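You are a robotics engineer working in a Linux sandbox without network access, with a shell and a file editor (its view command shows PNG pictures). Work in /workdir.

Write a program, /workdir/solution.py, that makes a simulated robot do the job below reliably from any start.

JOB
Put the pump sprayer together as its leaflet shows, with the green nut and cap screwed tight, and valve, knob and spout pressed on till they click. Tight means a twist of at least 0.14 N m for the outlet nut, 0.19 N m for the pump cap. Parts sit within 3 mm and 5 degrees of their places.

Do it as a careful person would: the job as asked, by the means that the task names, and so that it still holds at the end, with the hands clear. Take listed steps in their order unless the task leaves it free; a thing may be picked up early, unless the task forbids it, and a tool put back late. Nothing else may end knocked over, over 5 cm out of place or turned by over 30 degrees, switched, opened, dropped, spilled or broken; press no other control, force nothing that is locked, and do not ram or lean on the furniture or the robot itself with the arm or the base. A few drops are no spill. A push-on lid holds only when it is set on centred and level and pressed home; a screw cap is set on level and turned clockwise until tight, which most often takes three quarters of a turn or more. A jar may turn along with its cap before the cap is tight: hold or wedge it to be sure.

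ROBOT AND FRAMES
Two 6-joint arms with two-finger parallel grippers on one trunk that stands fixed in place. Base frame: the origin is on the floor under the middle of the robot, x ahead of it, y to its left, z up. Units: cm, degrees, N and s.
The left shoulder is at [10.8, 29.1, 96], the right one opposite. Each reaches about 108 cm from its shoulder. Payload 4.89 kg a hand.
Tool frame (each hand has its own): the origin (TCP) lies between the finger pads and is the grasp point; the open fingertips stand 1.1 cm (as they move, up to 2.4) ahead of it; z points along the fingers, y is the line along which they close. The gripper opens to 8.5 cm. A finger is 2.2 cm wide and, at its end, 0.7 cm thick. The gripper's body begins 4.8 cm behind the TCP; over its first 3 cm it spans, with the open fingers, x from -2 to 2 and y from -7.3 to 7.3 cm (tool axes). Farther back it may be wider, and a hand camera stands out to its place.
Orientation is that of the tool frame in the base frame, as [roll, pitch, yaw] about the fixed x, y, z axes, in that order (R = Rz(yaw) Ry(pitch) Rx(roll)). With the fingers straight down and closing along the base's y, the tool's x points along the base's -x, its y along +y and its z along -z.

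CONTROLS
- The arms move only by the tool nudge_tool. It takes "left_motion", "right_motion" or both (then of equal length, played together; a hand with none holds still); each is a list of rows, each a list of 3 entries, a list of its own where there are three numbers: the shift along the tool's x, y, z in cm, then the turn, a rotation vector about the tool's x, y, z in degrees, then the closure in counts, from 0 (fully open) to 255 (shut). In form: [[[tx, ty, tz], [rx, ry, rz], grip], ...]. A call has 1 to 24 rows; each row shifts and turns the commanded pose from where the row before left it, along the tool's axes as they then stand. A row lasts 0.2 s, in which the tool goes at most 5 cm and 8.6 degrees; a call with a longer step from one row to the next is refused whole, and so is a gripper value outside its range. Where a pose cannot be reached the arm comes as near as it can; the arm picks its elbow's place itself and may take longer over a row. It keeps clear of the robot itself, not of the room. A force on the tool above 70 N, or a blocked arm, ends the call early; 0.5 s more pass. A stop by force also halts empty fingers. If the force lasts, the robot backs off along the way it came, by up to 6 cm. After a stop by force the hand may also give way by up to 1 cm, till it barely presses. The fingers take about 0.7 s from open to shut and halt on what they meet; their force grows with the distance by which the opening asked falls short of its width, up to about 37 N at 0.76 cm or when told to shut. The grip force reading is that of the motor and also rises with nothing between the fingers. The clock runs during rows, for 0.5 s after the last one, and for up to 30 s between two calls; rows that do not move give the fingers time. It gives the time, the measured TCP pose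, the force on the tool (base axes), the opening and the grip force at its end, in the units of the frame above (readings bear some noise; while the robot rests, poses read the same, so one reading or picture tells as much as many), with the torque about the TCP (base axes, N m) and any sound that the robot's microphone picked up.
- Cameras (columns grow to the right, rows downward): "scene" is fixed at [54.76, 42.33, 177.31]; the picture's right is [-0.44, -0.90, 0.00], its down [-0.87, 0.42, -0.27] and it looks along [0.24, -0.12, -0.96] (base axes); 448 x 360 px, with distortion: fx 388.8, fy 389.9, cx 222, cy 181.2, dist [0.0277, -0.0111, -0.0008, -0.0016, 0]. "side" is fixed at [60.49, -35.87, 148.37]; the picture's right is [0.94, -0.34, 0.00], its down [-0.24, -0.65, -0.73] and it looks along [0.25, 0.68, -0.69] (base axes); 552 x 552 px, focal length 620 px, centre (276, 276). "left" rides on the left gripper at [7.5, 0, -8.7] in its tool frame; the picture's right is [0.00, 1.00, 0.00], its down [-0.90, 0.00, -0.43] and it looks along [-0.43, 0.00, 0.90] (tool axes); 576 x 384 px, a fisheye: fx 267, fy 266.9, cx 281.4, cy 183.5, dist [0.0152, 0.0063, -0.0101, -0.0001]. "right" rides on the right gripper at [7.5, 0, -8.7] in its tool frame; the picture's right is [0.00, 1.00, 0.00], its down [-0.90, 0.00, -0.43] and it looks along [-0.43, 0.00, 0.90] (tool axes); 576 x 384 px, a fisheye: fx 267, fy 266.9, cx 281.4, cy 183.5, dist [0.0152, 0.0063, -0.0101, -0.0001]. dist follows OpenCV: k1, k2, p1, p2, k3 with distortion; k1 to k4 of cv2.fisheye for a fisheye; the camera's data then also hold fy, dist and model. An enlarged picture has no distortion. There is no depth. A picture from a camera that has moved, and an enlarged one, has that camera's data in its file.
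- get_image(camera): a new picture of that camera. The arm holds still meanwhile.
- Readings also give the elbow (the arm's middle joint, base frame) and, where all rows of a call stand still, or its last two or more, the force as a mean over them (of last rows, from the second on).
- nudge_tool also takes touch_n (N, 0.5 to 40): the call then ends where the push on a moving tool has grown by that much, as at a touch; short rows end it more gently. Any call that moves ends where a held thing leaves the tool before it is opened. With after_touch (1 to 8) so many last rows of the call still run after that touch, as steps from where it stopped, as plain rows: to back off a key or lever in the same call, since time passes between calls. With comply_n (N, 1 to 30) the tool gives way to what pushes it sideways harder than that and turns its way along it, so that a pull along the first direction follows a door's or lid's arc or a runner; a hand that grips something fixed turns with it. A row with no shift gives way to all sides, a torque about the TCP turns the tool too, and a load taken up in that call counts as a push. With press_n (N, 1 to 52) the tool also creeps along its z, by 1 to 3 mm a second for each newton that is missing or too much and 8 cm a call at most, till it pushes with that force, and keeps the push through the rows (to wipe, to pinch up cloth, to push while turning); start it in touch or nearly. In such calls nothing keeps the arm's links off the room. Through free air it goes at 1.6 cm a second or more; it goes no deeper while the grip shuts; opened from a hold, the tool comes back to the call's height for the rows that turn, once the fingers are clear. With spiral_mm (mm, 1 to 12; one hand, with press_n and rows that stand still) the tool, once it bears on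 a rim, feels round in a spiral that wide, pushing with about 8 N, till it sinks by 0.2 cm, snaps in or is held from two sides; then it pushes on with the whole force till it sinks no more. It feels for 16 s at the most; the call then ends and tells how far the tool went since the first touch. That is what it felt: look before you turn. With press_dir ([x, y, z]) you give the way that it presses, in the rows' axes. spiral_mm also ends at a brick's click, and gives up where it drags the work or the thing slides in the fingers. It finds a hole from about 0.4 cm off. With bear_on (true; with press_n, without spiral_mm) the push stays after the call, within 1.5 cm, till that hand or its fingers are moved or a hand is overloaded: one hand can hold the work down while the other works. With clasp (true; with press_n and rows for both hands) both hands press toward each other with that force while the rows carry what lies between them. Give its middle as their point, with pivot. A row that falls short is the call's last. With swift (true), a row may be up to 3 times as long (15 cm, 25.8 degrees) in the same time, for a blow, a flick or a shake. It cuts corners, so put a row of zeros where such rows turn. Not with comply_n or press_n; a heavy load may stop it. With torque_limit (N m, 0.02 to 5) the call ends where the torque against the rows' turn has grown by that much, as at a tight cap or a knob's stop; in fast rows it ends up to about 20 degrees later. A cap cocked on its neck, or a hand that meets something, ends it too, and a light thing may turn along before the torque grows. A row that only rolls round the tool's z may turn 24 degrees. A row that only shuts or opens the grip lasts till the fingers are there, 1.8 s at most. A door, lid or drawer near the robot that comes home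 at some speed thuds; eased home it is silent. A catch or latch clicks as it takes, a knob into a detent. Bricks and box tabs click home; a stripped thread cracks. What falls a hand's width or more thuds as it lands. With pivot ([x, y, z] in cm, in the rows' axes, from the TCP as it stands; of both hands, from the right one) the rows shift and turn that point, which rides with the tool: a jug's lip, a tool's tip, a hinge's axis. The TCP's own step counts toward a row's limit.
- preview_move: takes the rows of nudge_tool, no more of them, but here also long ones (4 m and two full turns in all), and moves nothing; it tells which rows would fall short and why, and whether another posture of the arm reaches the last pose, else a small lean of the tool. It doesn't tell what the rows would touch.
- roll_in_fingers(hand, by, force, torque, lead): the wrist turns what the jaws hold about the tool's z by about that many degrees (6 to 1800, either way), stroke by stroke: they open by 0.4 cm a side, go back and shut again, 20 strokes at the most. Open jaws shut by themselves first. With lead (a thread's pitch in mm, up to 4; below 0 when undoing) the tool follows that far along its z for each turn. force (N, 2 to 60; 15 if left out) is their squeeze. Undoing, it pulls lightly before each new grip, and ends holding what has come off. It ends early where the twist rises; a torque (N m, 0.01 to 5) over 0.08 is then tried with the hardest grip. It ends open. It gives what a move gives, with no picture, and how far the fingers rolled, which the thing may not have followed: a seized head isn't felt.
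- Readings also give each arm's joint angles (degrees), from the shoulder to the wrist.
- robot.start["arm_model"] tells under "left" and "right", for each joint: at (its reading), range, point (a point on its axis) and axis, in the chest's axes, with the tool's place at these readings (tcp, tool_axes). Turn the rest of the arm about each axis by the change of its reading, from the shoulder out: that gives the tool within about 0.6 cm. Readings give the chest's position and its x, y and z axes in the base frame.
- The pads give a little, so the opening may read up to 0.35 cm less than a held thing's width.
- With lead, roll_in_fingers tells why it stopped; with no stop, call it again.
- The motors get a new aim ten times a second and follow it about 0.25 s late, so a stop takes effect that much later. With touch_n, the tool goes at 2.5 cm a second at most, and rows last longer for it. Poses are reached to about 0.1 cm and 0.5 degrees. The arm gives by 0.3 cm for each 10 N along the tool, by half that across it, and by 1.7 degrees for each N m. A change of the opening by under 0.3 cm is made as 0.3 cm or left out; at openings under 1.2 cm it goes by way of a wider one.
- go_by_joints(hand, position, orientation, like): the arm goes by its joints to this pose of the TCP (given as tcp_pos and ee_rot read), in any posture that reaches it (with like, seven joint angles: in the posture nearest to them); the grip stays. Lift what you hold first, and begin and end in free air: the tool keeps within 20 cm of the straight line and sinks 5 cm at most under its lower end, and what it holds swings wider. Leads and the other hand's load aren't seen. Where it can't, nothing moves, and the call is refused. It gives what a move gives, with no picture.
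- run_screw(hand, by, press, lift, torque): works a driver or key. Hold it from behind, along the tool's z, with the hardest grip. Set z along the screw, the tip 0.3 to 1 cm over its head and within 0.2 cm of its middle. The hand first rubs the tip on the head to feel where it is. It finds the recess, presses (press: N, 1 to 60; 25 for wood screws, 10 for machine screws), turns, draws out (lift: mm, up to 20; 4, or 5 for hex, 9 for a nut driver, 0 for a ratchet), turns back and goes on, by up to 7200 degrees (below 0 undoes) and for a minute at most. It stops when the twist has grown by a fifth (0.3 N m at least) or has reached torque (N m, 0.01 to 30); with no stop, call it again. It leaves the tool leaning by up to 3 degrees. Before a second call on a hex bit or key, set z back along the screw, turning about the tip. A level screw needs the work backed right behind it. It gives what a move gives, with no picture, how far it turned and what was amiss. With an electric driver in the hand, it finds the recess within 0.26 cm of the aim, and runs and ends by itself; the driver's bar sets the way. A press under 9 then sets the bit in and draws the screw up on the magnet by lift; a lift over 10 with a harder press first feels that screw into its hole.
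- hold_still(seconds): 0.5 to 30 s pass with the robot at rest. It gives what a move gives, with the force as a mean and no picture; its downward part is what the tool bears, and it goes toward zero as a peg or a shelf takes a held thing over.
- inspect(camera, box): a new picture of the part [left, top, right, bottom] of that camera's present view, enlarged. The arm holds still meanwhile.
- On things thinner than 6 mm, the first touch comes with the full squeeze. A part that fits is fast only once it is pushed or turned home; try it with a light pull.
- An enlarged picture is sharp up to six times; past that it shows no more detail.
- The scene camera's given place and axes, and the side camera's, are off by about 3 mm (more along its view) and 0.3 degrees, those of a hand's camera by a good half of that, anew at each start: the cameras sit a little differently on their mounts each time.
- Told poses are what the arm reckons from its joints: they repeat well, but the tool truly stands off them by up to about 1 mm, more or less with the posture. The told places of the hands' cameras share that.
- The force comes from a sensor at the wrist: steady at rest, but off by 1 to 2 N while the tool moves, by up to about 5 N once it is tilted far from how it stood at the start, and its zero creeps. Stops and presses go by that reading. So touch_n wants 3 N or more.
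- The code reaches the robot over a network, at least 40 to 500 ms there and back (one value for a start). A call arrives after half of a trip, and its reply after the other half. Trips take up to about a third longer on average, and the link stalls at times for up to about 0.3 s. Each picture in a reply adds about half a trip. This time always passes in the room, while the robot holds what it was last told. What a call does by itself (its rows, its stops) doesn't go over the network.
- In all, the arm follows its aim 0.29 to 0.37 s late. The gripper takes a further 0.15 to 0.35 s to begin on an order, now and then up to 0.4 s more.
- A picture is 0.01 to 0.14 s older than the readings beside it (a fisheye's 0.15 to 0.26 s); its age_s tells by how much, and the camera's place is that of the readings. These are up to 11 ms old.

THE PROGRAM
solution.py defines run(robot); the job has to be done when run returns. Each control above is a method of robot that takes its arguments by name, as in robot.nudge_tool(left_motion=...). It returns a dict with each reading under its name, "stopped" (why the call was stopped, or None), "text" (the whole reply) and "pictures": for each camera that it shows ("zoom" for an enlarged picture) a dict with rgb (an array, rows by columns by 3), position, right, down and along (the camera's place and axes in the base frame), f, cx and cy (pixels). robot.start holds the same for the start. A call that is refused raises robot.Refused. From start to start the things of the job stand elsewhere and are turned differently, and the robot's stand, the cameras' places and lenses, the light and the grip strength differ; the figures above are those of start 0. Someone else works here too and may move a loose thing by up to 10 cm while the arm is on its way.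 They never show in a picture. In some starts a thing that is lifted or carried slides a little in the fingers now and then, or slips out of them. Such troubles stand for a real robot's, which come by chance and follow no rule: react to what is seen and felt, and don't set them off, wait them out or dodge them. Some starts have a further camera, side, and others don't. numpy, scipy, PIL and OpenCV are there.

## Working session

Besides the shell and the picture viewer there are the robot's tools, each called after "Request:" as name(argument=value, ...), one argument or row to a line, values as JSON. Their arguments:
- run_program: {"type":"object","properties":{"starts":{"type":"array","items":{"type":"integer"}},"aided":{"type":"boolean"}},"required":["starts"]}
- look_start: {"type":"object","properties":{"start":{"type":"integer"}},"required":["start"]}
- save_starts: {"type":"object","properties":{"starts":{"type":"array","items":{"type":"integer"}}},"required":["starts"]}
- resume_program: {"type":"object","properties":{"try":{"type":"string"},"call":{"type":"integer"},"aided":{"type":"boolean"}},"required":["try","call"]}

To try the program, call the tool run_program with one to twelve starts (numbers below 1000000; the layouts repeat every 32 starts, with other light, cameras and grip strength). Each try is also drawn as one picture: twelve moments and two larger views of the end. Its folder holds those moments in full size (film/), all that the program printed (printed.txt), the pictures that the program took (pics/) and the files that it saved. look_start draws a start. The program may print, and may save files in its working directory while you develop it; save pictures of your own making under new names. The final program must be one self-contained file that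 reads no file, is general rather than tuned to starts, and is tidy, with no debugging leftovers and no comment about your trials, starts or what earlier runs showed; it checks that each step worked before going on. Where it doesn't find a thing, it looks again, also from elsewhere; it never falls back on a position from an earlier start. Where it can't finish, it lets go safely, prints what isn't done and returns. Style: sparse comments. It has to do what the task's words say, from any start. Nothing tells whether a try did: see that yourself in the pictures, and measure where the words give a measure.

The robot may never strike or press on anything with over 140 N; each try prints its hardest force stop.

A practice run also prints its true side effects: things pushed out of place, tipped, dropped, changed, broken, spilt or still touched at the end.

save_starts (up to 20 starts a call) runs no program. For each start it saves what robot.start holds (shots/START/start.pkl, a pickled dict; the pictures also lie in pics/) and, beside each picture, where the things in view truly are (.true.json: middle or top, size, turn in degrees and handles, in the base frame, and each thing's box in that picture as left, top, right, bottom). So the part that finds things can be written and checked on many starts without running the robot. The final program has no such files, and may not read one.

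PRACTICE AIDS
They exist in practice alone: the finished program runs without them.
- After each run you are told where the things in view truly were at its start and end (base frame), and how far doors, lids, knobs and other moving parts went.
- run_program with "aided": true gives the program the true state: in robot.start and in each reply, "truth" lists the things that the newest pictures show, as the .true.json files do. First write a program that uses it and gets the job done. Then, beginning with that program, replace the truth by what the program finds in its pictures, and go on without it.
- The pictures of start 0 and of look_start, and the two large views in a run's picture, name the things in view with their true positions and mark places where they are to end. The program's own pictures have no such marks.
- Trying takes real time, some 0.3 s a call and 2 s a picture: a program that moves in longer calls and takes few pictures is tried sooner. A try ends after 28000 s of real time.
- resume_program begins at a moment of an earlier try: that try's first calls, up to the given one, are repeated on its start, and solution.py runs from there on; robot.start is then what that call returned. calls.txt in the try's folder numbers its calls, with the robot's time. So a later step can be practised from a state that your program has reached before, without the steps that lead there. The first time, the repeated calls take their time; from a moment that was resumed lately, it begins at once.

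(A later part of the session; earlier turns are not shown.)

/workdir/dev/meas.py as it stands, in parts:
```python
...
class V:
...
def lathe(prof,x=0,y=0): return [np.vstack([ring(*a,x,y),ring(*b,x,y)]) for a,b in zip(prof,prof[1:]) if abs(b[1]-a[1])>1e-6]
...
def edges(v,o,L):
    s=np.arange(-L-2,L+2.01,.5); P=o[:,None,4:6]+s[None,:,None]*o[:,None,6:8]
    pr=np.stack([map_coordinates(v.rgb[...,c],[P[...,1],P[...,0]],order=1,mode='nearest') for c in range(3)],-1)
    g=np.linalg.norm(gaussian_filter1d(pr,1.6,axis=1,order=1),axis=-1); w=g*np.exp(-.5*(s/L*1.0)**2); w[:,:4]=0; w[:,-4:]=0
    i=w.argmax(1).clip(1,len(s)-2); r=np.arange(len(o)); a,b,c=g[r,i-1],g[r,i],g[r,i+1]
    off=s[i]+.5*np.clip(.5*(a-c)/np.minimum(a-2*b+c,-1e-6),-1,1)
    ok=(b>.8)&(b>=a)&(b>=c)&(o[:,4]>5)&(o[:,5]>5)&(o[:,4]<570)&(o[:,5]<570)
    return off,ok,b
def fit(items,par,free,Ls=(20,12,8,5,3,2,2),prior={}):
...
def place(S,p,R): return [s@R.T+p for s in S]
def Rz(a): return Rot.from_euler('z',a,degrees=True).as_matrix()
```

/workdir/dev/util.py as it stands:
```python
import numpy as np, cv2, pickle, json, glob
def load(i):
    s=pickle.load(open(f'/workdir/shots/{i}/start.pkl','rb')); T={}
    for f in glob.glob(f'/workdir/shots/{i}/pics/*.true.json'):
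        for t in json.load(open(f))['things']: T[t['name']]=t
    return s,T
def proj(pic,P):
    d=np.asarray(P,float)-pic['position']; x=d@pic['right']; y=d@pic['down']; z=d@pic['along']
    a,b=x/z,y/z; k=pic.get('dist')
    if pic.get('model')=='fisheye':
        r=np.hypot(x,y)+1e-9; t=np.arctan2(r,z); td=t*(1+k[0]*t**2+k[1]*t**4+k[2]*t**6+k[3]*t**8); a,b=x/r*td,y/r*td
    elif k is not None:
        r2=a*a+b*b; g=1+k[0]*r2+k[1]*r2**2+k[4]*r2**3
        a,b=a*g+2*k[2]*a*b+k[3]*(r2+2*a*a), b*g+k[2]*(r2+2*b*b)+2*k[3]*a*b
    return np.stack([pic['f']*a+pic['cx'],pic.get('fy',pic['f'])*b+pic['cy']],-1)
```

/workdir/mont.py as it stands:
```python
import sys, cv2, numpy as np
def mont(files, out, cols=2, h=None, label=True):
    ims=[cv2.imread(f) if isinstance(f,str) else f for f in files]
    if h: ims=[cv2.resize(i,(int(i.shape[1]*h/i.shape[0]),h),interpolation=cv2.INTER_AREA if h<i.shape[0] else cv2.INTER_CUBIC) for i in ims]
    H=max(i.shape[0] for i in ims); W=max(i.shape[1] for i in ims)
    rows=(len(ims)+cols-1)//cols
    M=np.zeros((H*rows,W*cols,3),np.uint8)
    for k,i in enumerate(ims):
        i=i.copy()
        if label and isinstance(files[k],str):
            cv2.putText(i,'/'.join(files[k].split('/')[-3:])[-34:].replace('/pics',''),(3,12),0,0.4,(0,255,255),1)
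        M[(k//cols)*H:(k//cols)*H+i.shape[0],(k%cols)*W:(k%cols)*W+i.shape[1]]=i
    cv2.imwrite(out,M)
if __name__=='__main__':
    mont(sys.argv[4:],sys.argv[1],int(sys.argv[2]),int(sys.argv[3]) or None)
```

View /workdir/tmp/a.png

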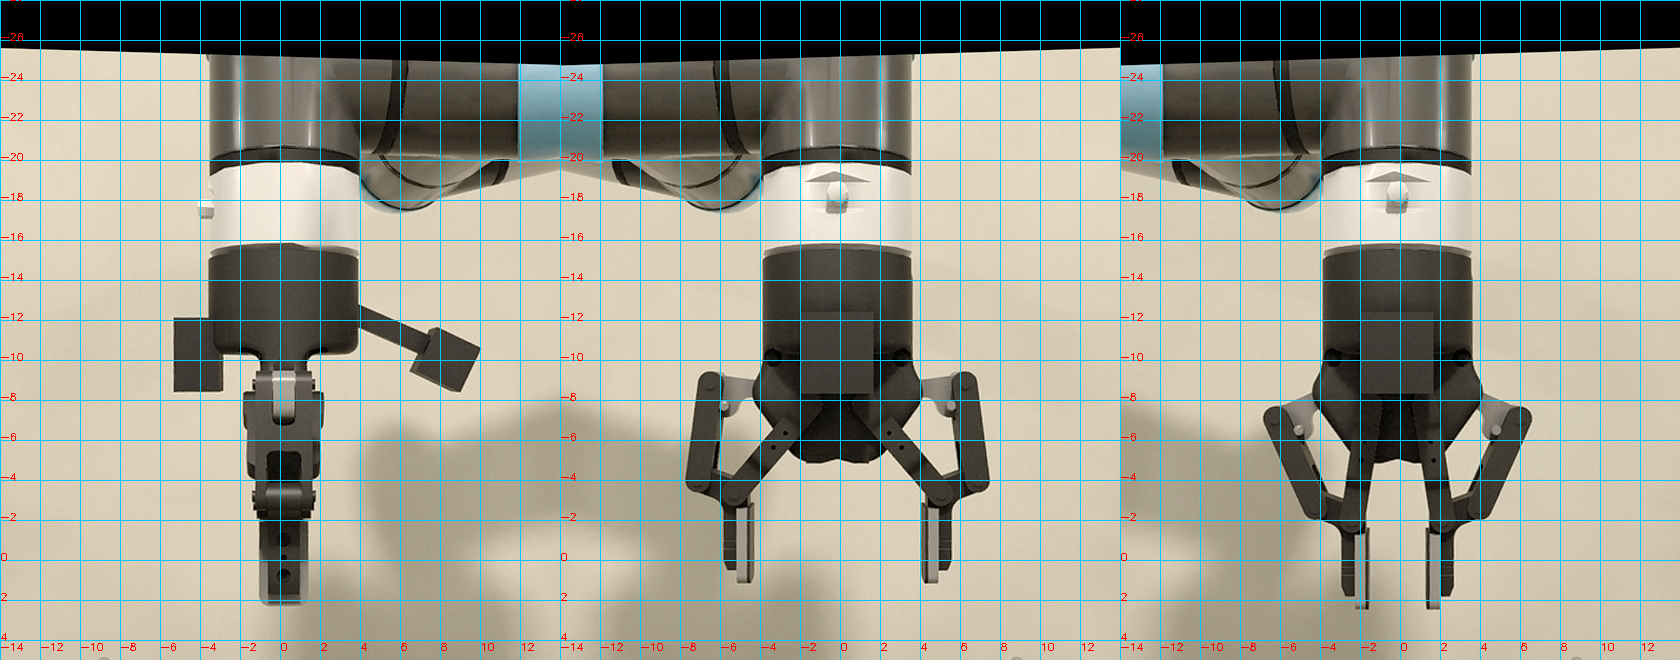

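```bash
cd /workdir
cat > tmp/t.py <<'EOF'
import sys; sys.path[:0]=['/workdir','/workdir/dev']
from meas import *; from mont import mont
ws=[V(s[1]) for s in pickle.load(open('runs/003_start8/shots.pkl','rb'))]
tp=pickle.load(open('tmp/tankpar.pkl','rb')); C={k:tp[k] for k in tp if k[0]=='c'}
def spout(p):
    s=lathe([(p['r0'],-p['L']),(p['r1'],-p['L1']),(p['r1'],0),(p['R'],0),(p['R'],p['h1']),(p['R2'],p['h2']),(p['rb'],p['h2']),(p['rb'],p['h3'])])
    n=lathe([(p['nr'],0.5),(p['nr'],p['n1']),(p['tr'],p['n1']),(p['tr'],p['n2']),(p['tr2'],p['n3'])])
    s=s+place(n,np.array([0,0,p['nz']]),Rot.from_euler('y',90-p['up'],degrees=True).as_matrix())
    R=Rz(p['yaw'])@Rot.from_euler('x',90,degrees=True).as_matrix()@Rz(p['roll'])
    return place(s,np.array([p['x'],p['y'],72+p['R']]),R),[]
par=dict(C,x=62.55,y=20.7,yaw=50,roll=188,r0=.28,L=1.5,r1=.46,L1=1.15,R=1.05,h1=2.,R2=.85,h2=2.25,rb=.6,h3=2.5,nr=.4,n1=2.45,tr=.55,n2=3.3,tr2=.25,n3=3.9,nz=1.3,up=15)
v=ws[0]
it=[(v,spout)]
par,ims=fit(it,par,['x','y','yaw'],Ls=(25,14,8))
par,ims=fit(it,par,[k for k in par if k not in C and k not in('roll',)],Ls=(10,8,5,3,2,2))
cv2.imwrite('tmp/a.png',cv2.resize(ims[0][200:500,80:480],None,fx=3,fy=3))
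EOF
time python3 tmp/t.py
```

```text
median resid 1.243 134
{'x': 62.78, 'y': 20.724, 'yaw': 45.722}
median resid 0.104 89
{'x': 62.745, 'y': 20.763, 'yaw': 46.629, 'r0': 0.213, 'L': 1.442, 'r1': 0.463, 'L1': 0.953, 'R': 1.026, 'h1': 2.56, 'R2': 1.152, 'h2': 2.252, 'rb': 0.719, 'h3': 2.443, 'nr': 0.436, 'n1': 4.646, 'tr': 0.578, 'n2': 2.858, 'tr2': 0.385, 'n3': 3.918, 'nz': 1.363, 'up': 14.099}
real	0m1.232s
user	0m1.234s
sys	0m0.103s
```

View /workdir/tmp/a.png

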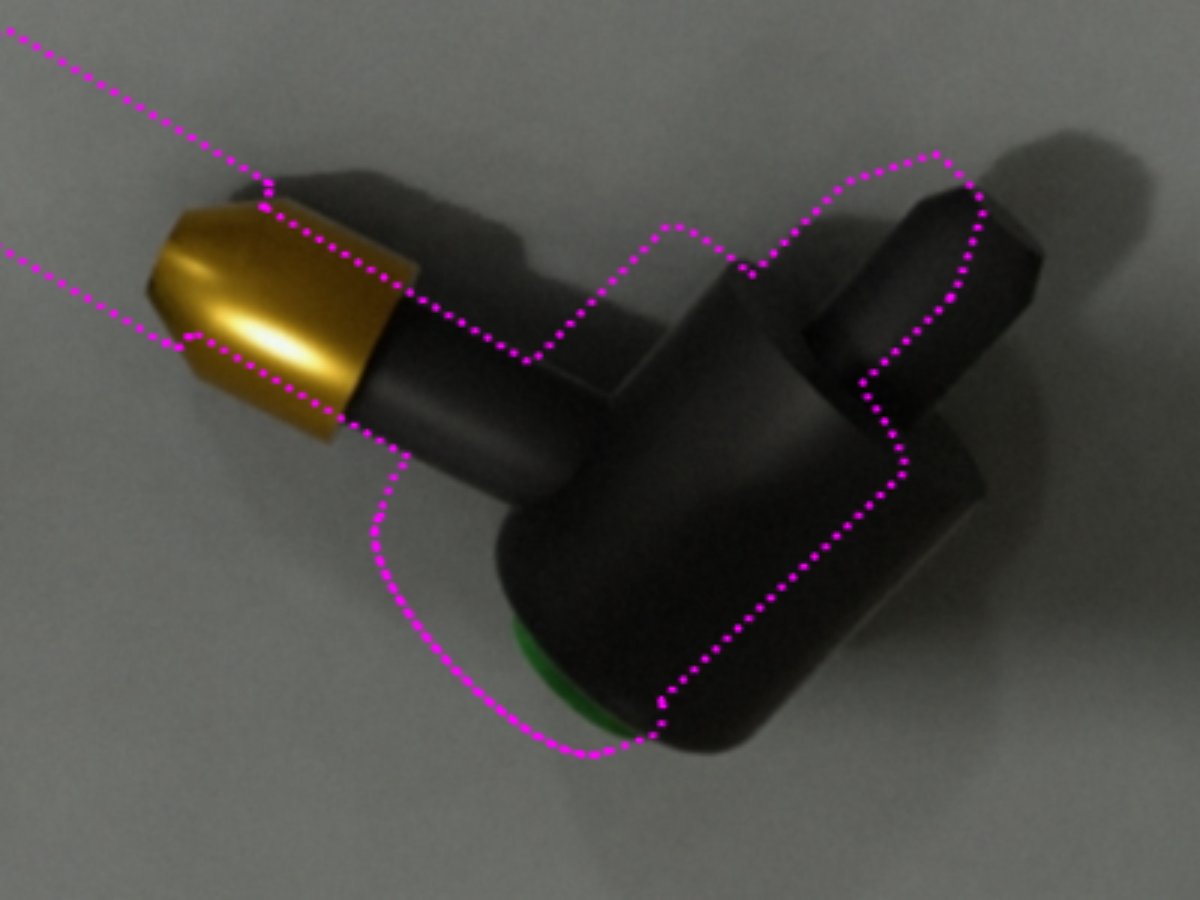

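```bash
cd /workdir; sed -i 's/x=62.55,y=20.7,yaw=50/x=62.6,y=21.3,yaw=50/; s/L=1.5,r1=.46,L1=1.15/L=1.4,r1=.46,L1=1.1/; s/n1=2.45,tr=.55,n2=3.3,tr2=.25,n3=3.9/n1=2.4,tr=.55,n2=3.3,tr2=.25,n3=3.8/;s/Ls=(10,8,5,3,2,2)/Ls=(6,5,4,3,2,2)/; s/Ls=(25,14,8)/Ls=(14,10,8,6)/' tmp/t.py; python3 tmp/t.py
```

```text
median resid 0.987 127
{'x': 62.717, 'y': 21.378, 'yaw': 48.449}
median resid 0.112 129
{'x': 62.689, 'y': 21.399, 'yaw': 49.761, 'r0': 0.138, 'L': 1.311, 'r1': 0.446, 'L1': 0.744, 'R': 1.028, 'h1': 2.248, 'R2': 0.68, 'h2': 2.224, 'rb': 0.622, 'h3': 2.587, 'nr': 0.378, 'n1': 2.5, 'tr': 0.551, 'n2': 3.235, 'tr2': 0.157, 'n3': 3.845, 'nz': 1.214, 'up': 16.005}
```

View /workdir/tmp/a.png

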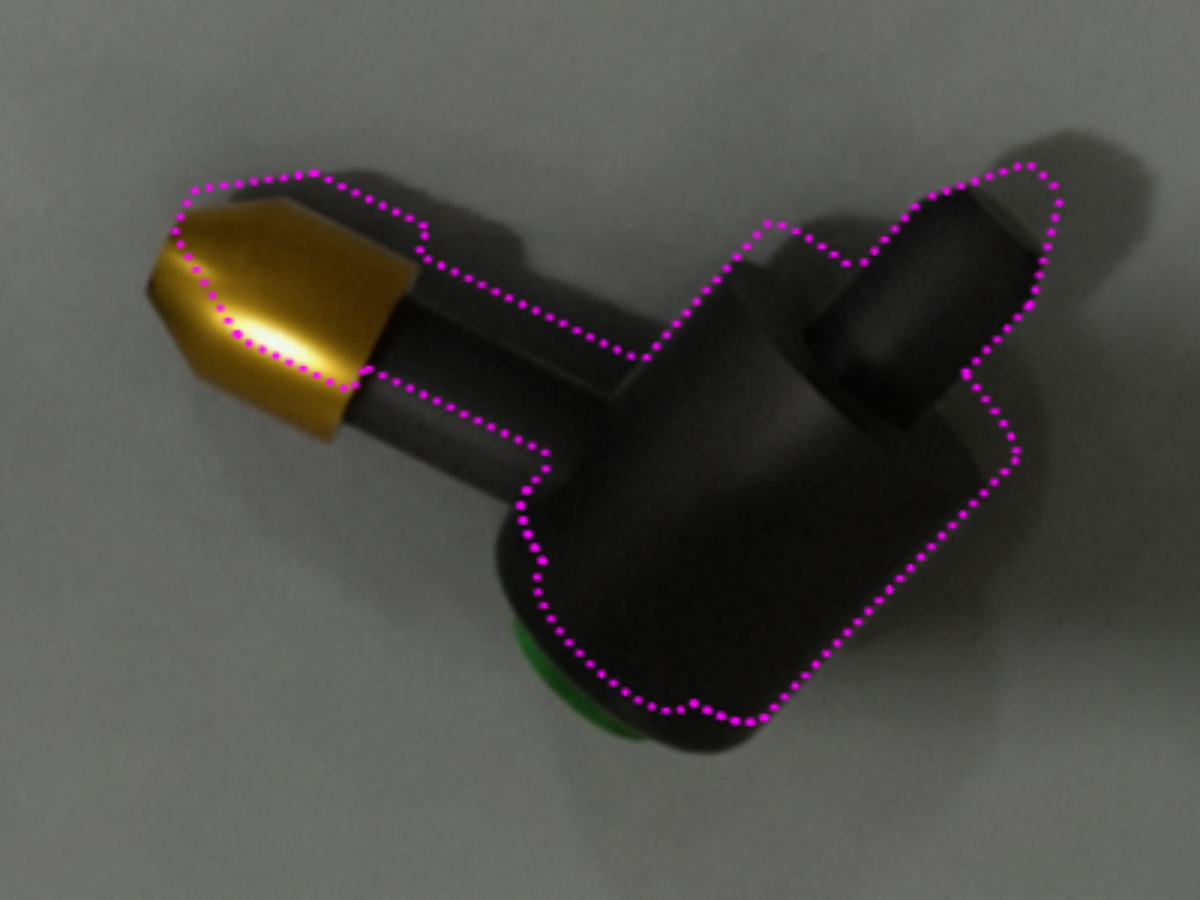

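```bash
cd /workdir; sed -i 's/x=62.6,y=21.3,yaw=50/x=62.9,y=21.2,yaw=50/; s/^it=\[(v,spout)\]/v.rgb=60*np.log(v.rgb+5); it=[(v,spout)]/; s/Ls=(14,10,8,6)/Ls=(6,5,4,4)/; s/Ls=(6,5,4,3,2,2)/Ls=(4,4,3,3,2,2)/' tmp/t.py; python3 tmp/t.py; python3 -c "
import cv2; im=cv2.imread('tmp/a.png'); cv2.imwrite('tmp/a.png',cv2.resize(im,None,fx=.6,fy=.6,interpolation=cv2.INTER_AREA))"
```

```text
median resid 0.867 125
{'x': 62.898, 'y': 21.197, 'yaw': 49.779}
median resid 0.088 171
{'x': 62.921, 'y': 21.215, 'yaw': 50.133, 'r0': 0.239, 'L': 1.396, 'r1': 0.439, 'L1': 1.037, 'R': 1.018, 'h1': 2.19, 'R2': 0.939, 'h2': 2.323, 'rb': 0.57, 'h3': 2.598, 'nr': 0.423, 'n1': 2.412, 'tr': 0.584, 'n2': 3.261, 'tr2': 0.278, 'n3': 3.755, 'nz': 1.329, 'up': 13.936}
```

View /workdir/tmp/a.png

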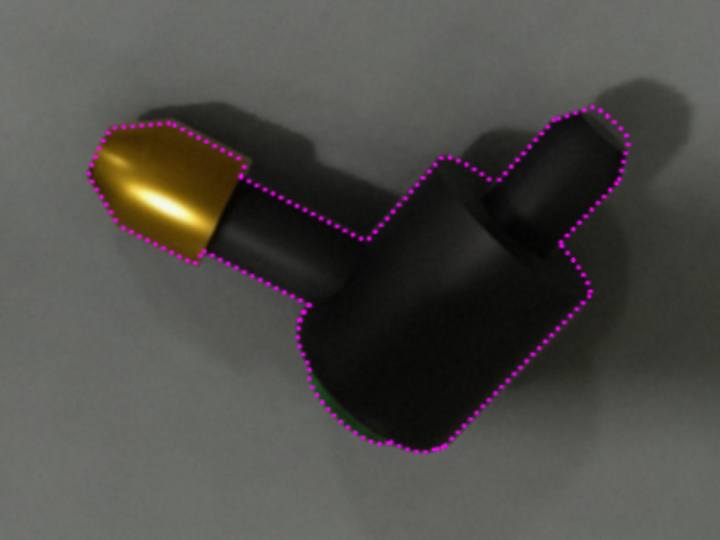

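```bash
cd /workdir; cat > tmp/t.py <<'EOF'
import sys; sys.path[:0]=['/workdir','/workdir/dev']
from util import *
S={}
for i in range(16):
    s,T=load(i)
    for cam in ('scene','side'):
        pic=s['pictures'][cam]; im=pic['rgb'].astype(np.float32)
        def at(P):
            uv=proj(pic,np.atleast_2d(P)).astype(np.float32); return cv2.remap(im,uv[None,:,0],uv[None,:,1],cv2.INTER_LINEAR)[0]
        c=np.mean([T[n]['centre'] for n in ('pump cap','pump knob','safety valve','sealing ring','outlet nut')],0)
        g=at(np.array([[c[0]+a,c[1]+b,72] for a in range(-8,9,2) for b in range(-8,9,2)])); w=np.median(g/g.mean(1,keepdims=True),0); lv=np.median(g.mean(1))
        def add(n,P):
            p=np.median(at(P),0)/w; h=cv2.cvtColor((p/255).astype(np.float32)[None,None],cv2.COLOR_RGB2HSV)[0,0]; S.setdefault(n,[]).append([(h[0]+60)%360-60,h[1],p.max()/lv])
        S.setdefault('table',[]).append([w[0],w[2],lv])
        circ=lambda n,r,dz:np.array(T[n]['centre'])+np.array([[r*np.cos(a),r*np.sin(a),dz] for a in np.arange(0,6.2,.5)])
        add('cap',circ('pump cap',1.7,1.55)); add('knob',circ('pump knob',1,1.4)); add('ring',circ('sealing ring',2.47,.4)); add('nut',circ('outlet nut',.4,0)); add('valve',circ('safety valve',.5,0))
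        add('tube',circ('suction tube',.2,5.6)); add('wood',circ('pump plunger',2.2,-.5)); add('barrel',circ('pump barrel',1.7,5)); add('tank',circ('sprayer tank',.3,3.9))
        add('spout',circ('spray spout',.1,0))
for n,v in S.items():
    v=np.array(v); print(n.ljust(7),*[np.percentile(v[:,k],[0,8,50,92,100]).round(2) for k in range(3)])
EOF
python3 tmp/t.py
```

```text
table   [0.92 1.   1.04 1.11 1.17] [0.82 0.88 0.94 0.97 1.05] [ 85.24  92.08 103.42 115.67 143.14]
cap     [112.46 117.93 121.06 121.84 122.58] [0.34 0.56 0.63 0.69 0.74] [0.55 0.67 1.12 1.21 1.33]
knob    [51.69 52.29 53.11 54.08 54.24] [0.8  0.89 0.95 0.97 0.98] [1.43 1.47 1.56 1.65 1.79]
ring    [16.37 17.88 21.21 24.09 30.07] [0.4  0.47 0.67 0.82 0.97] [0.69 0.76 1.15 1.48 1.54]
nut     [117.4  119.01 121.18 122.83 123.15] [0.43 0.55 0.64 0.68 0.7 ] [0.8  0.87 1.1  1.19 1.23]
valve   [1.12 1.54 2.8  3.57 4.19] [0.64 0.69 0.82 0.88 0.92] [0.9  0.99 1.26 1.5  1.55]
tube    [210.56 212.37 213.8  215.62 219.45] [0.38 0.61 0.72 0.75 0.77] [1.   1.22 1.4  1.58 1.65]
wood    [31.19 32.38 36.03 37.96 38.76] [0.55 0.57 0.61 0.65 0.67] [0.61 0.82 0.92 0.99 1.04]
barrel  [-11.45  58.84 194.29 234.45 247.98] [0.   0.01 0.03 0.07 0.37] [0.12 0.51 0.82 0.97 1.05]
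tank    [36.67 41.2  46.02 52.04 67.83] [0.03 0.07 0.08 0.17 0.18] [0.69 0.82 1.36 1.44 1.65]
spout   [-26.24   7.79  43.88 274.54 295.41] [0.   0.01 0.06 0.26 0.67] [0.03 0.12 0.32 0.8  0.95]
```

```bash
mkdir -p /workdir/src; cd /workdir; cat > src/01_base.py <<'EOF'
"""Puts the pump sprayer together in the order of its leaflet.

Things are found by fitting their known shapes to pictures: roughly from the scene
camera, finely from the working hand's camera, which is first calibrated on the tank.
Lengths are in cm, angles in degrees, and poses are 4 x 4 matrices in the base frame.
"""
import itertools
import time
from collections import namedtuple

import cv2
import numpy as np
from scipy.ndimage import gaussian_filter1d
from scipy.optimize import least_squares
from scipy.spatial.transform import Rotation

TABLE_Z = 72.0
X, Y, Z = np.eye(3)
HOME = np.eye(4)
inv = np.linalg.inv
norm = np.linalg.norm


class Trouble(Exception):
    """A step went wrong, and may be tried again."""


# ---------------------------------------------------------------- geometry

def unit(v):
    v = np.asarray(v, float)
    return v / np.maximum(norm(v, axis=-1, keepdims=True), 1e-12)


def pose_of(position, rotation=np.eye(3)):
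    pose = np.eye(4)
    pose[:3, :3], pose[:3, 3] = rotation, position
    return pose


def shift(x, y=None, z=None):
    return pose_of(x if y is None else (x, y, z))


def turn(axis, degrees, about=(0, 0, 0)):
    rotation = cv2.Rodrigues(unit(axis) * np.radians(degrees))[0]
    return pose_of(about - rotation @ np.asarray(about, float), rotation)


def twist(move):
    """The pose for a shift and a rotation vector in degrees."""
    return pose_of(move[:3], cv2.Rodrigues(np.radians(move[3:]))[0])


def frame(position, z, x):
    z = unit(z)
    x = unit(x - z * np.dot(x, z))
    return pose_of(position, np.column_stack([x, np.cross(z, x), z]))


def standing(x, y, yaw=0.0, z=TABLE_Z):
    return shift(x, y, z) @ turn(Z, yaw)


def apply(pose, points):
    return np.asarray(points, float) @ pose[:3, :3].T + pose[:3, 3]


def angle(u, v):
    return np.degrees(np.arccos(np.clip(np.sum(unit(u) * unit(v), axis=-1), -1, 1)))


def wrap(degrees):
    return (degrees + 180) % 360 - 180


def heading(v):
    return np.degrees(np.arctan2(v[1], v[0]))


def level(degrees):
    return np.array([np.cos(np.radians(degrees)), np.sin(np.radians(degrees)), 0.0])


def rotation_between(a, b):
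    """The rotation vector from pose a to pose b, in a's axes."""
    return Rotation.from_matrix(a[:3, :3].T @ b[:3, :3]).as_rotvec(degrees=True)


def distance(a, b):
    return norm(a[:3, 3] - b[:3, 3])


def upright(pose):
    """The pose with its z axis turned up by the shortest way."""
    axis = np.cross(pose[:3, 2], Z)
    return turn(axis if norm(axis) > 1e-9 else X, angle(pose[:3, 2], Z), pose[:3, 3]) @ pose


def between(a, b, count):
    """Evenly spaced poses on the straight way from a to b, without a itself."""
    way, spin = b[:3, 3] - a[:3, 3], rotation_between(a, b)
    return [shift(way * s) @ a @ twist(np.r_[0, 0, 0, spin * s])
            for s in np.arange(1, count + 1) / count]


def ramp(value, low, high):
    return np.clip((value - low) / (high - low), 0, 1)
EOF
cat > src/02_shapes.py <<'EOF'


# ---------------------------------------------------------------- shapes

def circle(radius, z, count=48):
    a = np.arange(count) * 2 * np.pi / count
    return np.stack([radius * np.cos(a), radius * np.sin(a), np.full(count, z)], 1)


class Shape:
    """Convex hulls and rims that show in pictures; boxes and rods that are in the way.

    Each hull and rim has a cue: a colour, 'dark' or 'light' against its
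    surroundings, or 'edge' for any contrast.
    """

    def __init__(self):
        self.hulls, self.rims, self.solids = [], [], []

    def lathe(self, cue, *profile, at=HOME):
        for (r0, z0), (r1, z1) in zip(profile, profile[1:]):
            if z1 > z0:
                self.hulls.append((cue, apply(at, np.vstack([circle(r0, z0), circle(r1, z1)]))))
                self.rod(max(r0, r1), z0, z1, at)
        return self

    def rod(self, radius, z0, z1, at=HOME):
        half = np.array([radius, radius, (z1 - z0) / 2])
        self.solids.append((True, at @ shift(0, 0, (z0 + z1) / 2), half))
        return self

    def box(self, cue, xs, ys, zs, at=HOME):
        corners = np.array(list(itertools.product(xs, ys, zs)), float)
        if cue:
            self.hulls.append((cue, apply(at, corners)))
        self.solids.append((False, at @ shift(corners.mean(0)), np.ptp(corners, axis=0) / 2))
        return self

    def rim(self, cue, radius, z, at=HOME):
        self.rims.append((cue, apply(at, circle(radius, z)), at[:3, 2]))
        return self

    def add(self, other, at=HOME):
        self.hulls += [(cue, apply(at, points)) for cue, points in other.hulls]
        self.rims += [(cue, apply(at, points), at[:3, :3] @ up) for cue, points, up in other.rims]
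        self.solids += [(is_rod, at @ pose, half) for is_rod, pose, half in other.solids]
        return self

    @property
    def corners(self):
        return np.vstack([points for _, points in self.hulls])

    @property
    def middle(self):
        corners = self.corners
        return (corners.min(0) + corners.max(0)) / 2

    @property
    def extent(self):
        return norm(self.corners - self.middle, axis=1).max()

    def gap(self, points):
        """The signed distance from each point to the nearest solid."""
        flat = np.reshape(points, (-1, 3))
        best = np.full(len(flat), 99.0)
        for is_rod, pose, half in self.solids:
            x, y, z = np.abs(pose[:3, :3].T @ (flat - pose[:3, 3]).T)
            if is_rod:
                out = np.array([np.sqrt(x * x + y * y) - half[0], z - half[2]])
            else:
                out = np.array([x, y, z]) - half[:, None]
            outside = np.sqrt((np.maximum(out, 0) ** 2).sum(0))
            best = np.minimum(best, outside + np.minimum(out.max(0), 0))
        return best.reshape(np.shape(points)[:-1])

    def crossed(self, eye, points, grow=0.0, until=1.0):
        """Whether the sight line to each point meets a solid before that share of its length."""
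        hit = np.zeros(len(points), bool)
        for is_rod, pose, half in self.solids:
            start = (eye - pose[:3, 3]) @ pose[:3, :3]
            way = (points - eye) @ pose[:3, :3] + 1e-9
            size = half + grow
            ends = np.sort([(-size - start) / way, (size - start) / way], axis=0)
            first, last = ends[0].max(1), ends[1].min(1)
            if is_rod:
                a, b = (way[:, :2] ** 2).sum(1), way[:, :2] @ start[:2]
                root = b * b - a * (start[:2] @ start[:2] - size[0] ** 2)
                spread = np.sqrt(np.maximum(root, 0))
                first = np.maximum(first, (-b - spread) / a)
                last = np.minimum(last, (-b + spread) / a)
            hit |= (first < last) & (first < until) & (last > 0)
        return hit


def ring_shape():
    shape = Shape()
    loops = [circle(r, z, 24) for r in (2.16, 2.81) for z in (0, 0.75)]
    for i in range(24):
        shape.hulls.append(('orange', np.vstack([loop[[i - 1, i]] for loop in loops])))
    for i in range(12):
        shape.box(None, (2.15, 2.8), (-0.66, 0.66), (0, 0.75), turn(Z, 30 * i))
    return shape


def tank_shape():
    shape = Shape().lathe('light', (6.2, 0.3), (6.2, 9.3), (5.6, 10.4)).rim('edge', 5.6, 10.4)
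    shape.lathe('light', (2.05, 10.4), (2.05, 13.0)).rim('light', 2.05, 13.0)
    shape.rim('dark', 1.6, 12.9)
    for boss in (OUTLET, VALVE_BOSS):
        shape.lathe('light', (0.9, 10.4), (0.9, 12.0), at=boss).rim('light', 0.9, 12.0, boss)
        shape.rim('dark', 0.5, 11.9, boss)
    for height in (2.6, 8.0):
        shape.rod(1.2, 5.5, 11.5, shift(0, 0, height) @ turn(Y, 90))
    return shape.rod(1.2, 1.6, 9.0, shift(11.0, 0, 0))


def block_shape():
    shape = Shape().box('wood', (-3.2, 3.2), (-9.75, 9.75), (0, 7.5))
    for hole, radius in ((TUBE_HOLE, 0.55), (PLUNGER_HOLE, 1.27), (BARREL_HOLE, 1.65)):
        shape.rim('dark', radius, 7.5, hole)
    return shape


def leaflet_shape():
    lean = turn(Y, 32)
    shape = Shape().box('light', (0, 0.2), (-21, 21), (0, 31.2), lean)
    return shape.box(None, (0, 5), (-21, 21), (3, 28), lean)


def table_shape():
    """The wall stands along the table's left edge, and a cluttered bench on its right."""
    shape = Shape().box(None, (-33.5, 33.5), (-34, 34), (-4, 0))
    shape.hulls.append(('edge', np.array([[x, y, 0.0] for x in (-33.5, 33.5) for y in (-34, 34)])))
    shape.box(None, (-200, 200), (34.6, 60), (-72, 200))
    shape.box(None, (-25, 60), (-130, -35), (-72, 1)).box(None, (0, 60), (-130, -40), (0, 12))
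    return shape.box(None, (-27, 60), (-130, -48), (0, 28))


OUTLET, VALVE_BOSS = shift(-4.6, 0, 0), shift(0, -4.6, 0)
TUBE_HOLE, PLUNGER_HOLE, BARREL_HOLE = shift(0, -6.25, 0), shift(0, 0.2, 0), shift(0, 6.9, 0)
NOZZLE = shift(0, 0, 2.73) @ turn(Y, 76)

SHAPES = {
    'table': table_shape(),
    'leaflet': leaflet_shape(),
    'block': block_shape(),
    'tank': tank_shape(),
    'rest': Shape().lathe('wood', (2.79, 0), (2.79, 0.57), (1.2, 0.57), (1.2, 2.4))
                   .rim('edge', 1.2, 2.4).rim('dark', 0.51, 2.3),
    'tube': Shape().lathe('blue', (0.2, 0), (0.3, 0.2), (0.3, 10.0), (0.43, 10.3), (0.43, 10.8),
                          (0.85, 10.8), (0.85, 11.7), (0.75, 11.8)),
    'nut': Shape().lathe('green', (1.45, 0), (1.45, 2.35), (1.23, 2.35), (1.23, 3.96))
                  .rim('dark', 0.5, 3.86),
    'valve': Shape().lathe('red', (1.25, 0), (1.25, 1.8), (0.6, 1.8), (0.6, 2.57), (0.95, 2.57),
                           (0.95, 3.05), (0.81, 3.2)),
    'ring': ring_shape(),
    'barrel': Shape().lathe('edge', (1.52, 0.1), (1.52, 9.0), (2.04, 9.0), (2.04, 9.9))
                     .rim('edge', 2.04, 9.9).rim('dark', 1.2, 9.8),
    'plunger': Shape().lathe('edge', (1.15, 0), (1.15, 1.0), (0.6, 1.0), (0.6, 13.4), (0.44, 13.7))
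                      .rim('edge', 0.44, 13.7),
    'cap': Shape().lathe('green', (2.59, 0), (2.59, 3.1)).rim('edge', 2.59, 3.1)
                  .rim('dark', 0.65, 3.0),
    'knob': Shape().lathe('yellow', (1.38, 0), (1.38, 1.76), (2.09, 1.76), (2.09, 2.57), (1.4, 3.0)),
    'spout': Shape().lathe('dark', (0.26, 0), (0.45, 0.36), (0.45, 1.4), (1.04, 1.4), (1.04, 3.56),
                           (0.93, 3.73))
                    .lathe('green', (0.58, 3.73), (0.58, 4.0))
                    .lathe('dark', (0.44, 0.6), (0.44, 2.4), at=NOZZLE)
                    .lathe('brass', (0.6, 2.4), (0.6, 3.27), (0.29, 3.77), at=NOZZLE),
}
EOF
cat > src/03_vision.py <<'EOF'


# ---------------------------------------------------------------- vision

# hue, its tolerance, and the saturation from which a colour counts
COLOURS = {'green': (121, 28, 0.16), 'yellow': (53, 9, 0.35), 'orange': (21, 9, 0.3),
           'red': (2, 10, 0.25), 'blue': (214, 25, 0.2), 'wood': (36, 10, 0.25),
           'brass': (42, 14, 0.35)}

Outline = namedtuple('Outline', 'points pixels normals cues share')
Fit = namedtuple('Fit', 'pose support share')
NO_FIT = Fit(None, 0.0, 0.0)


def cue_map(cue, rgb):
    """An image that is higher inside what has this cue than around it."""
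    if cue in COLOURS:
        hue, tolerance, least = COLOURS[cue]
        hues, saturation, value = cv2.split(cv2.cvtColor(np.maximum(rgb, 0), cv2.COLOR_RGB2HSV))
        saturation = saturation * value / (value + 8)
        return (ramp(np.abs(wrap(hues - hue)), 1.3 * tolerance, 0.7 * tolerance)
                * ramp(saturation, 0.6 * least, least + 0.25))[..., None]
    if cue == 'edge':
        return np.log(np.maximum(rgb, 0) + 6) * 1.5
    light = np.log(np.maximum(rgb.mean(-1, keepdims=True), 0) + 6)
    return light * 2 if cue == 'light' else -light


class View:
    """A picture without distortion, with what hides things in it."""

    def __init__(self, picture, white=1.0, mount=np.zeros(6)):
        self.rgb = (picture['rgb'] / white).astype(np.float32)
        self.focal, self.centre = picture['f'], np.array([picture['cx'], picture['cy']])
        self.size = np.array(self.rgb.shape[1::-1])
        self.told = frame(picture['position'], picture['along'], np.array(picture['right']))
        self.pose = self.told @ twist(mount)
        self.robot, self.things = Shape(), Shape()
        self.cache = {}

    @property
    def eye(self):
        return self.pose[:3, 3]

    def project(self, points):
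        local = (points - self.eye) @ self.pose[:3, :3]
        return local[..., :2] / np.maximum(local[..., 2:], 0.5) * self.focal + self.centre

    def ray(self, pixels):
        flat = (np.asarray(pixels) - self.centre) / self.focal
        return np.concatenate([flat, np.ones_like(flat[..., :1])], -1) @ self.pose[:3, :3].T

    def on_plane(self, pixels, z):
        ray = self.ray(pixels)
        return self.eye + ray * (z - self.eye[2]) / np.minimum(ray[..., 2:], -0.02)

    def scale(self, point):
        """Pixels for each cm at that point."""
        return self.focal / max((point - self.eye) @ self.pose[:3, 2], 0.5)

    def sample(self, pixels):
        return cv2.remap(self.rgb, pixels.astype(np.float32), None, cv2.INTER_LINEAR,
                         borderMode=cv2.BORDER_REPLICATE)

    def shows(self, points):
        pixels = self.project(points)
        inside = ((pixels > 4) & (pixels < self.size - 5)).all(1)
        margin = 0.2 + 0.006 * norm(points.mean(0) - self.eye)
        behind = 1 + 4 / norm(points - self.eye, axis=1)
        return (inside & ~self.robot.crossed(self.eye, points, margin, behind)
                & ~self.things.crossed(self.eye, points, -0.03, 1 - (behind - 1) / 30))

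    def slopes(self, cue, step):
        """Gradients of a cue at a coarser resolution, with their strength levelled off."""
        if (cue, step) not in self.cache:
            small = cv2.GaussianBlur(self.rgb, (0, 0), 0.4 * step)[::step, ::step]
            image = cue_map(cue, np.ascontiguousarray(small))
            slope = np.stack([np.gradient(image, axis=1), np.gradient(image, axis=0)], -1)
            strength = norm(slope, axis=-1)
            slope = np.take_along_axis(slope, strength.argmax(-1)[..., None, None], 2)[:, :, 0]
            self.cache[cue, step] = -slope / (strength.max(-1, keepdims=True) + 0.07)
        return self.cache[cue, step]


def outline(view, shape, pose, count=200):
    """Visible points on a shape's outline and rims, with their outward normals in the picture."""
    loops = []
    for cue, points, *up in shape.hulls + shape.rims:
        if up and angle(pose[:3, :3] @ up[0], view.eye - apply(pose, points[0])) > 80:
            continue
        pixels = view.project(apply(pose, points)).astype(np.float32)
        order = cv2.convexHull(pixels, returnPoints=False)[:, 0]
        loops.append((cue, points[order], pixels[order]))
    starts, ends = (np.vstack([np.roll(loop[1], k, 0) for loop in loops]) for k in (0, -1))
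    tails, heads = (np.vstack([np.roll(loop[2], k, 0) for loop in loops]) for k in (0, -1))
    owner = np.concatenate([np.full(len(loop[1]), i) for i, loop in enumerate(loops)])
    lengths = norm(heads - tails, axis=1) + 1e-9
    passed = np.cumsum(lengths)
    marks = np.arange(0.1, passed[-1], max(passed[-1] / (4 * count), 1.0))
    edge = np.searchsorted(passed, marks)
    part = 1 - (passed[edge] - marks) / lengths[edge]
    points = starts[edge] + part[:, None] * (ends - starts)[edge]
    normals = unit((heads - tails)[edge][:, ::-1] * [1, -1])
    placed = apply(pose, points)
    pixels = view.project(placed)

    keep = np.ones(len(points), bool)
    is_rim = owner[edge] >= len(shape.hulls)
    probes = pixels + 0.6 * normals
    for _, _, loop in loops[:len(shape.hulls)]:
        near = np.flatnonzero(keep & ~is_rim & ((probes > loop.min(0)) & (probes < loop.max(0))).all(1))
        sides = (np.roll(loop, -1, 0) - loop)[:, ::-1] * [1, -1]
        keep[near] = (probes[near] @ sides.T - (loop * sides).sum(1)).max(1) > 0
    if is_rim.any():
        keep[is_rim] = ~shape.crossed(apply(inv(pose), view.eye), points[is_rim], -0.13)
    chosen = np.flatnonzero(keep)
    chosen = chosen[np.linspace(0, len(chosen) - 1, min(count, len(chosen))).astype(int)]
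    seen = view.shows(placed[chosen])
    chosen = chosen[seen]
    cues = np.array([loop[0] for loop in loops])[owner[edge[chosen]]]
    return Outline(points[chosen], pixels[chosen], normals[chosen], cues, seen.mean())


def find_edges(view, line, reach):
    """For each outline point, how far out along its normal the edge lies, and how clear it is."""
    pitch = max(0.5, reach / 12)
    steps = np.arange(-1 - round(reach / pitch) - 5, round(reach / pitch) + 7) * pitch
    along = line.normals[:, ::-1] * [1, -1]
    strips = line.pixels[:, None] + steps[:, None] * line.normals[:, None]
    profile = sum(view.sample(strips + k * along[:, None]) for k in (-1.2, 0, 1.2)) / 3
    score = np.zeros(profile.shape[:2])
    for cue in set(line.cues):
        rows = line.cues == cue
        slope = -gaussian_filter1d(cue_map(cue, profile[rows]), 1.5, axis=1, order=1)
        score[rows] = np.abs(slope).max(-1) if cue == 'edge' else np.maximum(slope[..., 0], 0)
    score /= score + 0.04
    peak = (score >= np.roll(score, 1, 1)) & (score >= np.roll(score, -1, 1))
    rank = score * peak * np.exp(-0.35 * (steps / reach) ** 2) * (np.abs(steps) <= reach + pitch)
    rows, best = np.arange(len(score)), rank.argmax(1)
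    clarity = score[rows, best] * (rank[rows, best] > 0)

    contrast = norm(gaussian_filter1d(profile, 1.5, axis=1, order=1), axis=-1)
    around = np.clip(best[:, None] + np.arange(-3, 4), 1, len(steps) - 2)
    best = around[rows, contrast[rows[:, None], around].argmax(1)]
    a, b, c = (contrast[rows, best + k] for k in (-1, 0, 1))
    fraction = np.clip(0.5 * (a - c) / np.minimum(a - 2 * b + c, -1e-6), -0.5, 0.5)
    return steps[best] + pitch * fraction, clarity


def refine(views, shape, guess, slack, axes=np.eye(3), reach=0.25):
    """Moves a pose onto the edges. Slack is how far it may be off along and about the axes."""
    pivot = pose_of(apply(guess, shape.middle), axes)
    move, pose = np.zeros(6), guess
    prior = np.diag(1 / np.square(np.asarray(slack, float)))
    for narrowing in (1, 0.7, 0.45, 0.3, 0.15, 0.1, 0.1):
        slopes, offsets, weights, widths, shares = [], [], [], [], []
        for view in views:
            line = outline(view, shape, pose)
            shares.append(line.share)
            if len(line.points) < 8:
                continue
            width = max(1.5, reach * narrowing * view.scale(pivot[:3, 3]))
            offset, clarity = find_edges(view, line, width)
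            placed = apply(pose, line.points)
            depth = (placed - view.eye) @ view.pose[:3, 2]
            inward = -((line.pixels - view.centre) * line.normals).sum(1)
            push = np.c_[line.normals * view.focal, inward] / depth[:, None] @ view.pose[:3, :3].T
            swing = np.radians(np.cross(placed - pivot[:3, 3], push))
            slopes.append(np.c_[push @ axes, swing @ axes])
            offsets.append(offset)
            weights.append(clarity)
            widths.append(np.full(len(offset), width))
        if not slopes:
            return NO_FIT
        slopes = np.vstack(slopes)
        offsets, weights, widths = map(np.concatenate, (offsets, weights, widths))
        step = np.zeros(6)
        for _ in range(4):
            miss = offsets - slopes @ step
            weight = 0.3 * (weights / (1 + (3 * miss / widths) ** 2)) ** 2
            step = np.linalg.solve(slopes.T * weight @ slopes + prior,
                                   slopes.T @ (weight * offsets) - prior @ move)
        move = move + step
        pose = pivot @ twist(move) @ inv(pivot) @ guess
    found = np.abs(offsets - slopes @ step) < 1.2
    return Fit(pose, np.mean(found * ramp(weights, 0.1, 0.4)), max(shares))


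def match(view, shape, guess, spread, keep_height=True):
    """Slides a pose's outline over the picture; gives the best score and the pose moved there."""
    middle = apply(guess, shape.middle)
    scale = view.scale(middle)
    step = max(1, round(scale / np.clip(30 / shape.extent, 2.5, 11)))
    line = outline(view, shape, guess, 110)
    if line.share < 0.2:
        return 0.0, guess
    span = int(min(spread * scale / step, 120)) + 1
    score = np.zeros((2 * span + 1, 2 * span + 1), np.float32)
    for cue in set(line.cues):
        padded = np.pad(view.slopes(cue, step), ((span, span + 1), (span, span + 1), (0, 0)))
        rows = line.cues == cue
        for (u, v), (a, b) in zip(np.round(line.pixels[rows] / step).astype(int), line.normals[rows]):
            window = padded[v:v + len(score), u:u + len(score)]
            agreement = window[..., 0] * a + window[..., 1] * b
            score += np.abs(agreement) if cue == 'edge' else np.maximum(agreement, -0.3)
    row, column = np.unravel_index(score.argmax(), score.shape)
    pixel = view.project(middle) + (np.array([column, row]) - span) * step
    if keep_height:
        moved = view.on_plane(pixel, middle[2])
    else:
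        moved = view.eye + view.ray(pixel) * view.focal / scale
    return score.max() / len(line.points) * min(1, 0.5 + line.share), shift(moved - middle) @ guess


def locate(view, shape, guesses, spread, slack, axes=np.eye(3), keep_height=True, tries=3):
    """The best fit of a shape within that spread of any of the guesses."""
    ranked = sorted((match(view, shape, g, spread, keep_height) for g in guesses),
                    key=lambda item: -item[0])
    best, best_rank = NO_FIT, 0.0
    for score, pose in ranked[:tries]:
        if score > 0.7 * ranked[0][0]:
            fit = refine([view], shape, pose, slack, axes, max(0.25, 0.03 * shape.extent))
            if fit.support + score > best_rank:
                best, best_rank = fit, fit.support + score
    return best
EOF
cat > dev/dbg.py <<'EOF'
def draw(view, items, scale=1):
    im=np.clip(view.rgb[...,::-1],0,255).astype(np.uint8)
    im=cv2.resize(im,None,fx=scale,fy=scale,interpolation=cv2.INTER_CUBIC) if scale!=1 else im.copy()
    for shape,pose in items:
        if pose is None: continue
        for p in outline(view,shape,pose,300).pixels:
            p=(p+.5)*scale-.5
            cv2.circle(im,(int(p[0]*16),int(p[1]*16)),9,(255,0,255),-1,cv2.LINE_AA,4)
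    return im
EOF
cat > dev/lib.py <<'EOF'
import glob,sys,pickle,json
sys.path[:0]=['/workdir','/workdir/dev']
for f in sorted(glob.glob('/workdir/src/*.py'))+['/workdir/dev/dbg.py']: exec(compile(open(f).read(),f,'exec'))
from mont import mont
from util import load
np.set_printoptions(precision=3,suppress=True,linewidth=160)
EOF
cat > tmp/t.py <<'EOF'
exec(open('/workdir/dev/lib.py').read())
a=pickle.load(open('runs/004_start8/shots.pkl','rb')); b=pickle.load(open('runs/003_start8/shots.pkl','rb'))
M=np.array([.085,-.114,.365,.211,.202,-.067]); W=np.array([1,1.02,.97])
ims=[]
def T(shot,name,g,spread=1.5,slack=(1,1,.3,2,2,20)):
    v=View(shot[1],W,M); t=time.time(); f=locate(v,SHAPES[name],g,spread,slack); p=f.pose
    print(name,round(time.time()-t,2),round(f.support,2),round(f.share,2),p[:3,3],p[:3,2],round(heading(p[:3,0]),1)); ims.append(draw(v,[(SHAPES[name],p)]))
for k in (0,1,3,4): T(a[k],'tank',[standing(80,45.5,y) for y in range(0,360,10)])
for k in (7,8): T(a[k],'barrel',[standing(64.3,44.8)])
T(a[10],'tube',[standing(70.5,58,0,73.2)]); T(a[13],'plunger',[standing(76,59,0,73.2)]); T(a[13],'block',[standing(76,59,y) for y in range(0,360,10)])
T(a[14],'rest',[standing(72,29)]); T(b[3],'knob',[standing(77.5,16)]); T(b[4],'cap',[standing(65,30.5)]); T(b[5],'ring',[standing(80.5,8)])
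def lying(n,x,y,r,rolls=(0,)): return [standing(x,y,k,72+r)@turn(X,90)@turn(Z,q)@shift(0,0,-SHAPES[n].middle[2]) for k in range(0,360,15) for q in rolls]
T(b[1],'nut',lying('nut',62,12,1.45)); T(b[2],'valve',lying('valve',85,26,1.25)); T(b[0],'spout',lying('spout',63,20,1.04,(-8,188)),2)
mont(ims,'tmp/a.png',4,400)
EOF
python3 tmp/t.py
```

```text
tank 0.19 0.23 1.0 [80.622 44.537 71.979] [-0.002  0.005  1.   ] -21.2
tank 0.19 0.9 0.92 [80.566 44.909 72.023] [ 0. -0.  1.] -21.4
tank 0.18 0.91 0.92 [80.641 44.921 72.029] [-0.005  0.001  1.   ] -21.4
tank 0.18 0.88 1.0 [80.545 44.85  72.027] [0.001 0.002 1.   ] -21.4
barrel 0.03 0.4 1.0 [65.013 44.315 72.067] [-0.002  0.002  1.   ] 2.6
barrel 0.03 0.83 0.96 [65.021 44.374 72.003] [ 0.001 -0.001  1.   ] 1.6
tube 0.02 0.59 1.0 [70.157 58.354 73.263] [-0.007 -0.002  1.   ] -0.0
plunger 0.02 0.34 1.0 [76.787 59.967 73.195] [-0.006 -0.001  1.   ] 0.4
block 0.09 0.84 0.97 [76.222 59.546 71.985] [0.004 0.004 1.   ] -78.6
rest 0.04 0.96 1.0 [72.294 29.35  71.953] [0.004 0.001 1.   ] 0.7
knob 0.02 1.0 1.0 [77.006 16.553 71.915] [ 0.013 -0.005  1.   ] 0.7
cap 0.03 0.9 1.0 [64.581 29.988 72.072] [ 0.002 -0.004  1.   ] -1.7
ring 0.03 0.69 1.0 [79.931  8.781 72.024] [-0.021  0.002  1.   ] 0.3
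nut 0.08 0.82 1.0 [63.046 13.773 73.42 ] [-0.122 -0.992  0.003] -7.0
valve 0.07 0.95 1.0 [87.319 26.4   73.173] [-0.995  0.096 -0.002] -95.5
spout 0.21 0.83 1.0 [61.859 22.107 73.   ] [ 0.768 -0.641 -0.004] -129.9
```

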